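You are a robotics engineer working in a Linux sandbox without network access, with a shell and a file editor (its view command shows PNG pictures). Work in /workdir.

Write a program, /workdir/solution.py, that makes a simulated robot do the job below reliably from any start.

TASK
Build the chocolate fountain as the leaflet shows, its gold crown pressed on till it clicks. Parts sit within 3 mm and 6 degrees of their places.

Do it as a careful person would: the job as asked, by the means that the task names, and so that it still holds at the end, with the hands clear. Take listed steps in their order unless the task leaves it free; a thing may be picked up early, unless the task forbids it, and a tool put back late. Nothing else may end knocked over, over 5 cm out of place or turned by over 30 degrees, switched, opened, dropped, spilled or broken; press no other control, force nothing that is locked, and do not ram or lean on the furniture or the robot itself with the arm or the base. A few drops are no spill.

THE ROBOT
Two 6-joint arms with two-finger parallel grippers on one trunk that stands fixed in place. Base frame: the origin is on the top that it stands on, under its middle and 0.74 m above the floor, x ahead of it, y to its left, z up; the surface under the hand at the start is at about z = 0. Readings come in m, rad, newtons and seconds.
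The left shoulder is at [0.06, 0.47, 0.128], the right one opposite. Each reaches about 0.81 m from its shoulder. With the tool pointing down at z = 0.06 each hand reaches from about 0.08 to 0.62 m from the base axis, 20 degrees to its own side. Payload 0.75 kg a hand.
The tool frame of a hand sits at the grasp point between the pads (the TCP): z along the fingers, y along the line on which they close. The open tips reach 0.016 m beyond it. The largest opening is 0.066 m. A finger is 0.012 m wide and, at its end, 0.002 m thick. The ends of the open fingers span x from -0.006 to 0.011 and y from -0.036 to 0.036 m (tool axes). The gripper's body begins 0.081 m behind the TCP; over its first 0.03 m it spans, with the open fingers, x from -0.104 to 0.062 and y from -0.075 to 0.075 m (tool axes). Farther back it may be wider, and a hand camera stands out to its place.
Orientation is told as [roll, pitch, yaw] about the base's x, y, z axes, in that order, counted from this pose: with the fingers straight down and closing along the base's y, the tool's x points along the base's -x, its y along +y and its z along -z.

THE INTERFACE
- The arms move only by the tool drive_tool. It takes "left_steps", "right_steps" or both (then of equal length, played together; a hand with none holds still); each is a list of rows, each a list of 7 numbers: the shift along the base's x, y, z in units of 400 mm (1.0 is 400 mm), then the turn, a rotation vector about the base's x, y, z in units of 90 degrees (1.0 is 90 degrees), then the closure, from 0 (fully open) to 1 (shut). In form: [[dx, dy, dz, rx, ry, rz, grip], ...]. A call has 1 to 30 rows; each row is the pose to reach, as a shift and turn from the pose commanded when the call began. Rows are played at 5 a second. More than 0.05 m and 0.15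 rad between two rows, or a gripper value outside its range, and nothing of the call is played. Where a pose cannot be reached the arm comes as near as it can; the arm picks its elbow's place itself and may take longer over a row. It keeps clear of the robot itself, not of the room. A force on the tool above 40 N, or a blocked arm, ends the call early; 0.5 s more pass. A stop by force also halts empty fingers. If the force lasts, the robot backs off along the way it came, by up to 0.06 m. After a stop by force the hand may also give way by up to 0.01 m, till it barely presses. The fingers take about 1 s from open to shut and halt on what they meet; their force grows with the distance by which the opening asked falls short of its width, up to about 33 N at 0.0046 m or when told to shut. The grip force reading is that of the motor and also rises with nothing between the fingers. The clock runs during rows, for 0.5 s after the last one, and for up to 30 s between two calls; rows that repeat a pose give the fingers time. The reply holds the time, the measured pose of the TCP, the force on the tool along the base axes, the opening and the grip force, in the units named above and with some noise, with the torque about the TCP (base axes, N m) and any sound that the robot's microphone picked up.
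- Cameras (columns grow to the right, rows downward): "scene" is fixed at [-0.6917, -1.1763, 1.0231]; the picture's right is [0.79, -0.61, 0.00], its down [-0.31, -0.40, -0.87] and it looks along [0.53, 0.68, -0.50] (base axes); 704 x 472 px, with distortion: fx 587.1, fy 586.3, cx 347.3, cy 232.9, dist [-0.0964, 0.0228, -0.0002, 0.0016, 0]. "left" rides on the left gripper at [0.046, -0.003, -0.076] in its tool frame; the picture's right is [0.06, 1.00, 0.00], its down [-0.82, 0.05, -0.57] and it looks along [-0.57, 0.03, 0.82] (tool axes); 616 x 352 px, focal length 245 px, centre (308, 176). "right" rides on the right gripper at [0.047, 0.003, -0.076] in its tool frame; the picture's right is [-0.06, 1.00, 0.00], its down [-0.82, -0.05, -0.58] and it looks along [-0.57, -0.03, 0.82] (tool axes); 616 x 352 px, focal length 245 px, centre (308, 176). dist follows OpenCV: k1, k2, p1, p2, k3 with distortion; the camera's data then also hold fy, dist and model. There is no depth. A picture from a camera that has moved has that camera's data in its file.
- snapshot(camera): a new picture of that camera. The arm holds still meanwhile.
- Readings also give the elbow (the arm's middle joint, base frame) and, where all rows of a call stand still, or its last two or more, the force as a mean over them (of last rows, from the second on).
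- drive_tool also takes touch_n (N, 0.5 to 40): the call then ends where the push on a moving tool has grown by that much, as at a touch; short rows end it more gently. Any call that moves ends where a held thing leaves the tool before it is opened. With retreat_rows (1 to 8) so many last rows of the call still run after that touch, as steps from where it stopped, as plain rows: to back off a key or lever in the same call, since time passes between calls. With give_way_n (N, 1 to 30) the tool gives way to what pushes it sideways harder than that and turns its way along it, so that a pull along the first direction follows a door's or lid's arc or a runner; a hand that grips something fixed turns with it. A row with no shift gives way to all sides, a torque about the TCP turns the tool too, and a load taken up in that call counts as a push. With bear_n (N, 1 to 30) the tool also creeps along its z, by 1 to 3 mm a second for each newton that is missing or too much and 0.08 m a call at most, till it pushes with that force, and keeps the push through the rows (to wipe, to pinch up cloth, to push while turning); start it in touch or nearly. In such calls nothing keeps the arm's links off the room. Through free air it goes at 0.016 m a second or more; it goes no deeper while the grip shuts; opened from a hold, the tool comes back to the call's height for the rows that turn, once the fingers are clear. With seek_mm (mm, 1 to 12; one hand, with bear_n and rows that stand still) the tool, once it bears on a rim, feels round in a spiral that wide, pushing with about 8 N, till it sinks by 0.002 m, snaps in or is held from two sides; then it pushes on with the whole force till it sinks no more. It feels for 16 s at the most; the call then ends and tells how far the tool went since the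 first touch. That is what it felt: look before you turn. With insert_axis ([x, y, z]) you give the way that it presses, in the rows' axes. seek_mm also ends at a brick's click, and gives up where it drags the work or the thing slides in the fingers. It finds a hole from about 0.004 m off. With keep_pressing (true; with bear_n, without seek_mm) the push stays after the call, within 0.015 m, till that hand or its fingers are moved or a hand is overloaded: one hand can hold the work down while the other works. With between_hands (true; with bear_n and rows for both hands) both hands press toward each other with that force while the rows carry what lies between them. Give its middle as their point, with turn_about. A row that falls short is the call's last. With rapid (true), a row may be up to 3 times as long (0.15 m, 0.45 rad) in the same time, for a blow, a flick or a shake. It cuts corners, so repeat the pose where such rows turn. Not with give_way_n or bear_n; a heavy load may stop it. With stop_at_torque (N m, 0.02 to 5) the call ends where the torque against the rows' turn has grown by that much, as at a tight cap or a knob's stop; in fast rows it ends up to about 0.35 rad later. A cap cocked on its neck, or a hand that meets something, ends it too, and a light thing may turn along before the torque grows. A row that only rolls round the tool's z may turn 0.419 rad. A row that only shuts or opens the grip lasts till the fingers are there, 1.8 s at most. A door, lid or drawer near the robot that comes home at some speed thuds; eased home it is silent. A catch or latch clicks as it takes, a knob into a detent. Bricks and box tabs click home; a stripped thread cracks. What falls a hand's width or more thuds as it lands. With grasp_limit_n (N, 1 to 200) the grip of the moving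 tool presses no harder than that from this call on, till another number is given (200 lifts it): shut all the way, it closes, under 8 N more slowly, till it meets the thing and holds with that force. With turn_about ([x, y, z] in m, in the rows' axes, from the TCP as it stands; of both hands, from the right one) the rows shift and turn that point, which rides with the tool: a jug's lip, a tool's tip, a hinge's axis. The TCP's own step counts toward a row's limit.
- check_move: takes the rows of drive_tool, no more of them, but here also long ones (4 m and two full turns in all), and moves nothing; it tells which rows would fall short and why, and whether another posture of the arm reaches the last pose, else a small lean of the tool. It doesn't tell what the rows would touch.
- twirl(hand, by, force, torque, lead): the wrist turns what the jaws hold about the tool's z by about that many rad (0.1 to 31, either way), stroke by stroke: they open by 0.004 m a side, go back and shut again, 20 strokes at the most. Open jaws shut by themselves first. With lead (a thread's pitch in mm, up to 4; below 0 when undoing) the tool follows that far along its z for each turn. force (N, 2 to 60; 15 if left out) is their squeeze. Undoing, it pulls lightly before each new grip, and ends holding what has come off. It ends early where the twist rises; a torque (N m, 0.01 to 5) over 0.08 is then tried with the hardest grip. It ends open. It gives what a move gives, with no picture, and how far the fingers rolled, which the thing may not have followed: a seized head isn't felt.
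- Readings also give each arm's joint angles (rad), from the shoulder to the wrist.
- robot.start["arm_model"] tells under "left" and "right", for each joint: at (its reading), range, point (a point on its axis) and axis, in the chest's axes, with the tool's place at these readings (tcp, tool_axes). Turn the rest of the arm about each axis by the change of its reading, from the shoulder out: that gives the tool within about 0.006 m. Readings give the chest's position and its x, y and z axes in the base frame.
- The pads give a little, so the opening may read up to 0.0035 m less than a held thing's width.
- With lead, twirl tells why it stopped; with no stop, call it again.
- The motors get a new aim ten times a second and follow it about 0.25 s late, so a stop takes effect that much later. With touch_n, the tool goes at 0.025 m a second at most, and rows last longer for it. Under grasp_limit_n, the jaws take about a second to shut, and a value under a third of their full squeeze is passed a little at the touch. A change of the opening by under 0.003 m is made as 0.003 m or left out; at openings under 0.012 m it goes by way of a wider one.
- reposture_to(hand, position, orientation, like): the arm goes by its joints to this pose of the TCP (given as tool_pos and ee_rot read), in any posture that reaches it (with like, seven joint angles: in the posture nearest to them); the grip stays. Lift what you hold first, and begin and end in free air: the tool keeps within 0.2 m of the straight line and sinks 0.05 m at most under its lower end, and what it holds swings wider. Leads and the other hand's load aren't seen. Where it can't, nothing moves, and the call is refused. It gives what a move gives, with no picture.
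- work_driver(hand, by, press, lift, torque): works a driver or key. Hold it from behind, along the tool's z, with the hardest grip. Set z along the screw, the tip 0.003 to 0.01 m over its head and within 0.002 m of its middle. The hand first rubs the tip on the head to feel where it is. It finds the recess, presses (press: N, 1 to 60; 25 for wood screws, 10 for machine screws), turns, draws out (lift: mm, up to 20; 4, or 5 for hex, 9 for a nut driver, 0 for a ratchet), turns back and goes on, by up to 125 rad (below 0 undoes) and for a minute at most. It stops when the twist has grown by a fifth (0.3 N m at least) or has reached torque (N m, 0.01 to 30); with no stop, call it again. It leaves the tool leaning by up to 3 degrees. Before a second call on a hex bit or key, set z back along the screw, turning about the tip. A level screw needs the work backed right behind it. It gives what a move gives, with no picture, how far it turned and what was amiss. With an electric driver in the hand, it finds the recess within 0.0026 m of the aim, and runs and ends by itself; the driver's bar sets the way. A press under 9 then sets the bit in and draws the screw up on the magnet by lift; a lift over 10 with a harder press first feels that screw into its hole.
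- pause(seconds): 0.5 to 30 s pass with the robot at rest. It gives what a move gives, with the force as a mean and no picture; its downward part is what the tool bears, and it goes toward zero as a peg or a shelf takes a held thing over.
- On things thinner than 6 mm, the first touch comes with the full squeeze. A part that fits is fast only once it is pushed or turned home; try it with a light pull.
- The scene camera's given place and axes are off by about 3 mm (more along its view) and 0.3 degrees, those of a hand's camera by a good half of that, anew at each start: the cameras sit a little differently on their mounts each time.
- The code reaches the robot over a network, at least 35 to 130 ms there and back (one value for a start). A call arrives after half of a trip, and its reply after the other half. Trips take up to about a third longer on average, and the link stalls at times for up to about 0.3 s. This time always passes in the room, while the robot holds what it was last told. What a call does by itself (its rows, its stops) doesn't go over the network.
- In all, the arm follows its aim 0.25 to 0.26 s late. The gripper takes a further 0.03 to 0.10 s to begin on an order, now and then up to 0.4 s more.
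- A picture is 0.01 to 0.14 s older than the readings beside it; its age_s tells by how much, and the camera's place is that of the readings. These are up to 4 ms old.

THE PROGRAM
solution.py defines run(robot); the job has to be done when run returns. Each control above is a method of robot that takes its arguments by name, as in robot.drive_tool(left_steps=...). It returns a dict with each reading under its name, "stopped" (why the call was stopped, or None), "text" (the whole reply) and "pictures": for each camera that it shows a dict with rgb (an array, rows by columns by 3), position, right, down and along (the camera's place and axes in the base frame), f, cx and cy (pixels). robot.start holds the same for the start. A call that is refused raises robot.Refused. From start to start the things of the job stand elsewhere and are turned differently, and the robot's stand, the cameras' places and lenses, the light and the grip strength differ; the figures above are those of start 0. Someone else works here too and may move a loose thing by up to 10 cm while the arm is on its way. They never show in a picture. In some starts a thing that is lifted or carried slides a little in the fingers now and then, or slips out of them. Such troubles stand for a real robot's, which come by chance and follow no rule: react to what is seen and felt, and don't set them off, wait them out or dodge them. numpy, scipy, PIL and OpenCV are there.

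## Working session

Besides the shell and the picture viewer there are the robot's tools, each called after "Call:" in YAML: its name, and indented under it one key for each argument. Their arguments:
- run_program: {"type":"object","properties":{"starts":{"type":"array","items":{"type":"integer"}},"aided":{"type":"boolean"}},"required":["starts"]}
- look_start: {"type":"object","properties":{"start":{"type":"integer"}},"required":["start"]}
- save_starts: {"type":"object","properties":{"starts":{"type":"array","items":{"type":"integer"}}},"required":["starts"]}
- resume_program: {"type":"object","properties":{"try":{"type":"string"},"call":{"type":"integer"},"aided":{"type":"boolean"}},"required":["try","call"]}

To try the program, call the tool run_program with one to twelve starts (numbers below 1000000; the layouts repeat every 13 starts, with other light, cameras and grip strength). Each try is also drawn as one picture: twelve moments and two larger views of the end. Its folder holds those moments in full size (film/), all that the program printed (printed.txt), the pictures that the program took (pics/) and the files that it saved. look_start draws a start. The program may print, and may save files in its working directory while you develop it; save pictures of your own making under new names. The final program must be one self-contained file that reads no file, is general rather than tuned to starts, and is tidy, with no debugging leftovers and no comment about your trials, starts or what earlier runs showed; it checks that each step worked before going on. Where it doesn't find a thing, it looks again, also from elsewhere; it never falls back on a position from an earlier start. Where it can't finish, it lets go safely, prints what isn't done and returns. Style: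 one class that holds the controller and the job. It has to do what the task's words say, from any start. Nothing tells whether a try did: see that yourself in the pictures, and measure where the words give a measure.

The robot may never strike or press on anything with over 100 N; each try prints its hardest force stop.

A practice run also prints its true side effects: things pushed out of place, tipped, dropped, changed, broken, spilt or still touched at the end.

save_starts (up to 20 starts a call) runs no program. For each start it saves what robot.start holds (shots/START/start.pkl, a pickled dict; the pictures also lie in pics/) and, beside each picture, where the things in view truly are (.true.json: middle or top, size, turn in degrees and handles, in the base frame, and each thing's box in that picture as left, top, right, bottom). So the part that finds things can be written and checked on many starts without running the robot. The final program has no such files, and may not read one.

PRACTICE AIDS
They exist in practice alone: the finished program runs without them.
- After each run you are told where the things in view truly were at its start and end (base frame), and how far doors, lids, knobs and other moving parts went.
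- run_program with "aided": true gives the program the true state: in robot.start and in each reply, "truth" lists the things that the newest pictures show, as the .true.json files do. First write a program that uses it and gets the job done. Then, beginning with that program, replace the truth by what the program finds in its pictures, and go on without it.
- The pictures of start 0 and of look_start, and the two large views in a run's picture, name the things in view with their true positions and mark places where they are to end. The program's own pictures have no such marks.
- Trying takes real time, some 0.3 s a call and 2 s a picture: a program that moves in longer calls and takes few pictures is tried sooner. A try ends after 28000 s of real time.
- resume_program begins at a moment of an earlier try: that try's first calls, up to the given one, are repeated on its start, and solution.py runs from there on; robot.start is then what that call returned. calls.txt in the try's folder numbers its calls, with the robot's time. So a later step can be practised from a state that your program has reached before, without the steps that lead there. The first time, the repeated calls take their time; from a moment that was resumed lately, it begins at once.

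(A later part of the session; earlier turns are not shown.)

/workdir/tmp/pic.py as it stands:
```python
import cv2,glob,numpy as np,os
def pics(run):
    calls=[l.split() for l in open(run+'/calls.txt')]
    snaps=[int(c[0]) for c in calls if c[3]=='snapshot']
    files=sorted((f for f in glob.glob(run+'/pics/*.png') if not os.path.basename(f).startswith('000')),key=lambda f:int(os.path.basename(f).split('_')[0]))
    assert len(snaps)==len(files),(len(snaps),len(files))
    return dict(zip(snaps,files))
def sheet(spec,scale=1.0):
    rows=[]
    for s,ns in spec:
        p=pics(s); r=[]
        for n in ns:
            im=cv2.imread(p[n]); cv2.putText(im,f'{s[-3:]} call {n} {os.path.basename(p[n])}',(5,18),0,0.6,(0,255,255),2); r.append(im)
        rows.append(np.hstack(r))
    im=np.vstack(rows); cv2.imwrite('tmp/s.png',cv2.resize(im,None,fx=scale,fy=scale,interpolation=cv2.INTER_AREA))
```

View /workdir/tmp/s.png

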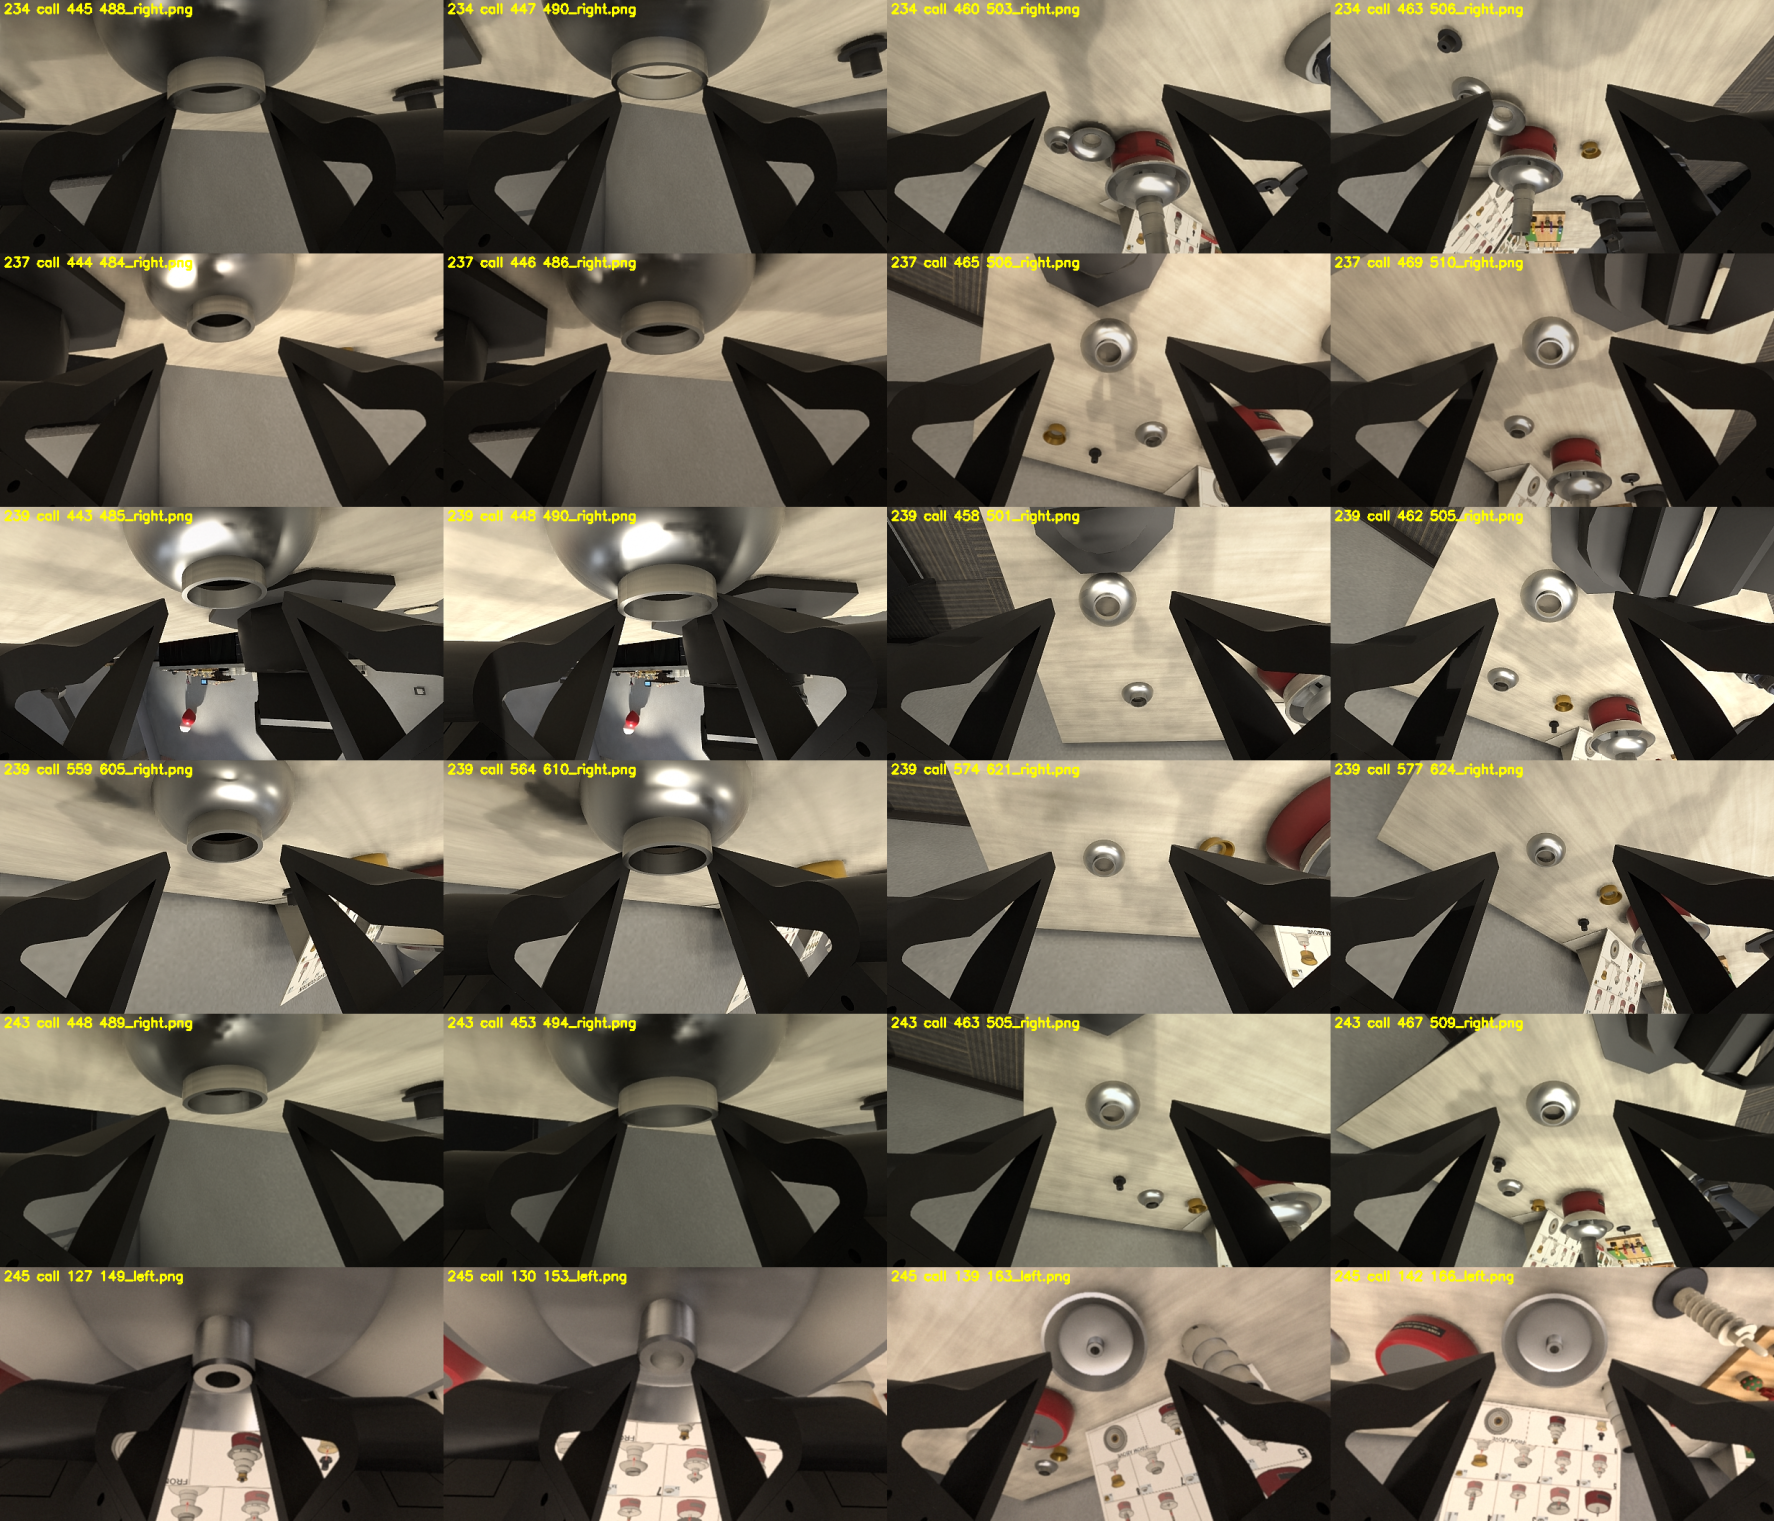

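```bash
cd /workdir && python3 - <<'E'
import sys; sys.path.insert(0,'tmp')
from pic import *
tiles=[]
for s in range(234,246):
    run=f'runs/052_start{s}'; p=pics(run); k=sorted(p)
    C=[l.split() for l in open(run+'/calls.txt')]
    # first watcher picture of the guide step: last 'pause, snapshot, snapshot' sequence whose 2nd picture is the side view
    idx=[int(C[i+2][0]) for i in range(len(C)-2) if [c[3] for c in C[i:i+3]]==['pause','snapshot','snapshot']]
    a=cv2.imread(p[idx[-2]])[::-1,::-1][60:352,208:408]; b=cv2.imread(p[k[-2]]); c=cv2.imread(p[k[-1]])
    side=b if p[k[-2]].split('_')[-1]==p[idx[-2]].split('_')[-1] else c
    t=np.hstack([a,side[::-1,::-1][60:352,208:408]]).copy(); cv2.putText(t,str(s),(5,18),0,0.6,(0,255,255),2); tiles.append(t)
cv2.imwrite('tmp/s.png',np.vstack([np.hstack(tiles[i:i+4]) for i in (0,4,8)]))
E
cmp solution.py runs/052_start245/solution.py && echo same file
```

```text
same file
```

View /workdir/tmp/s.png

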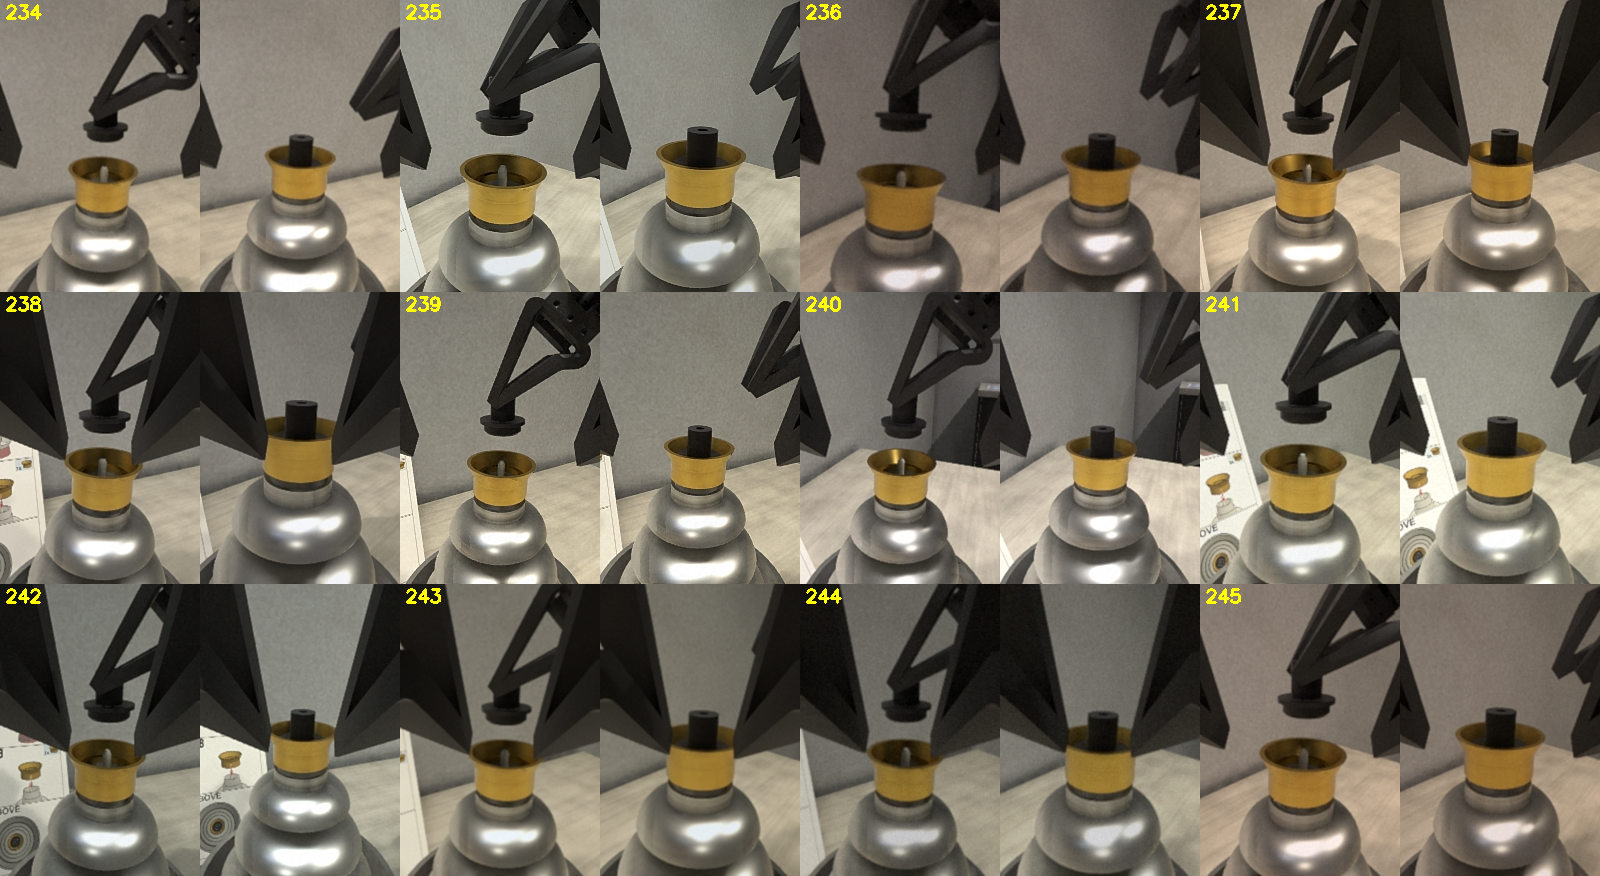

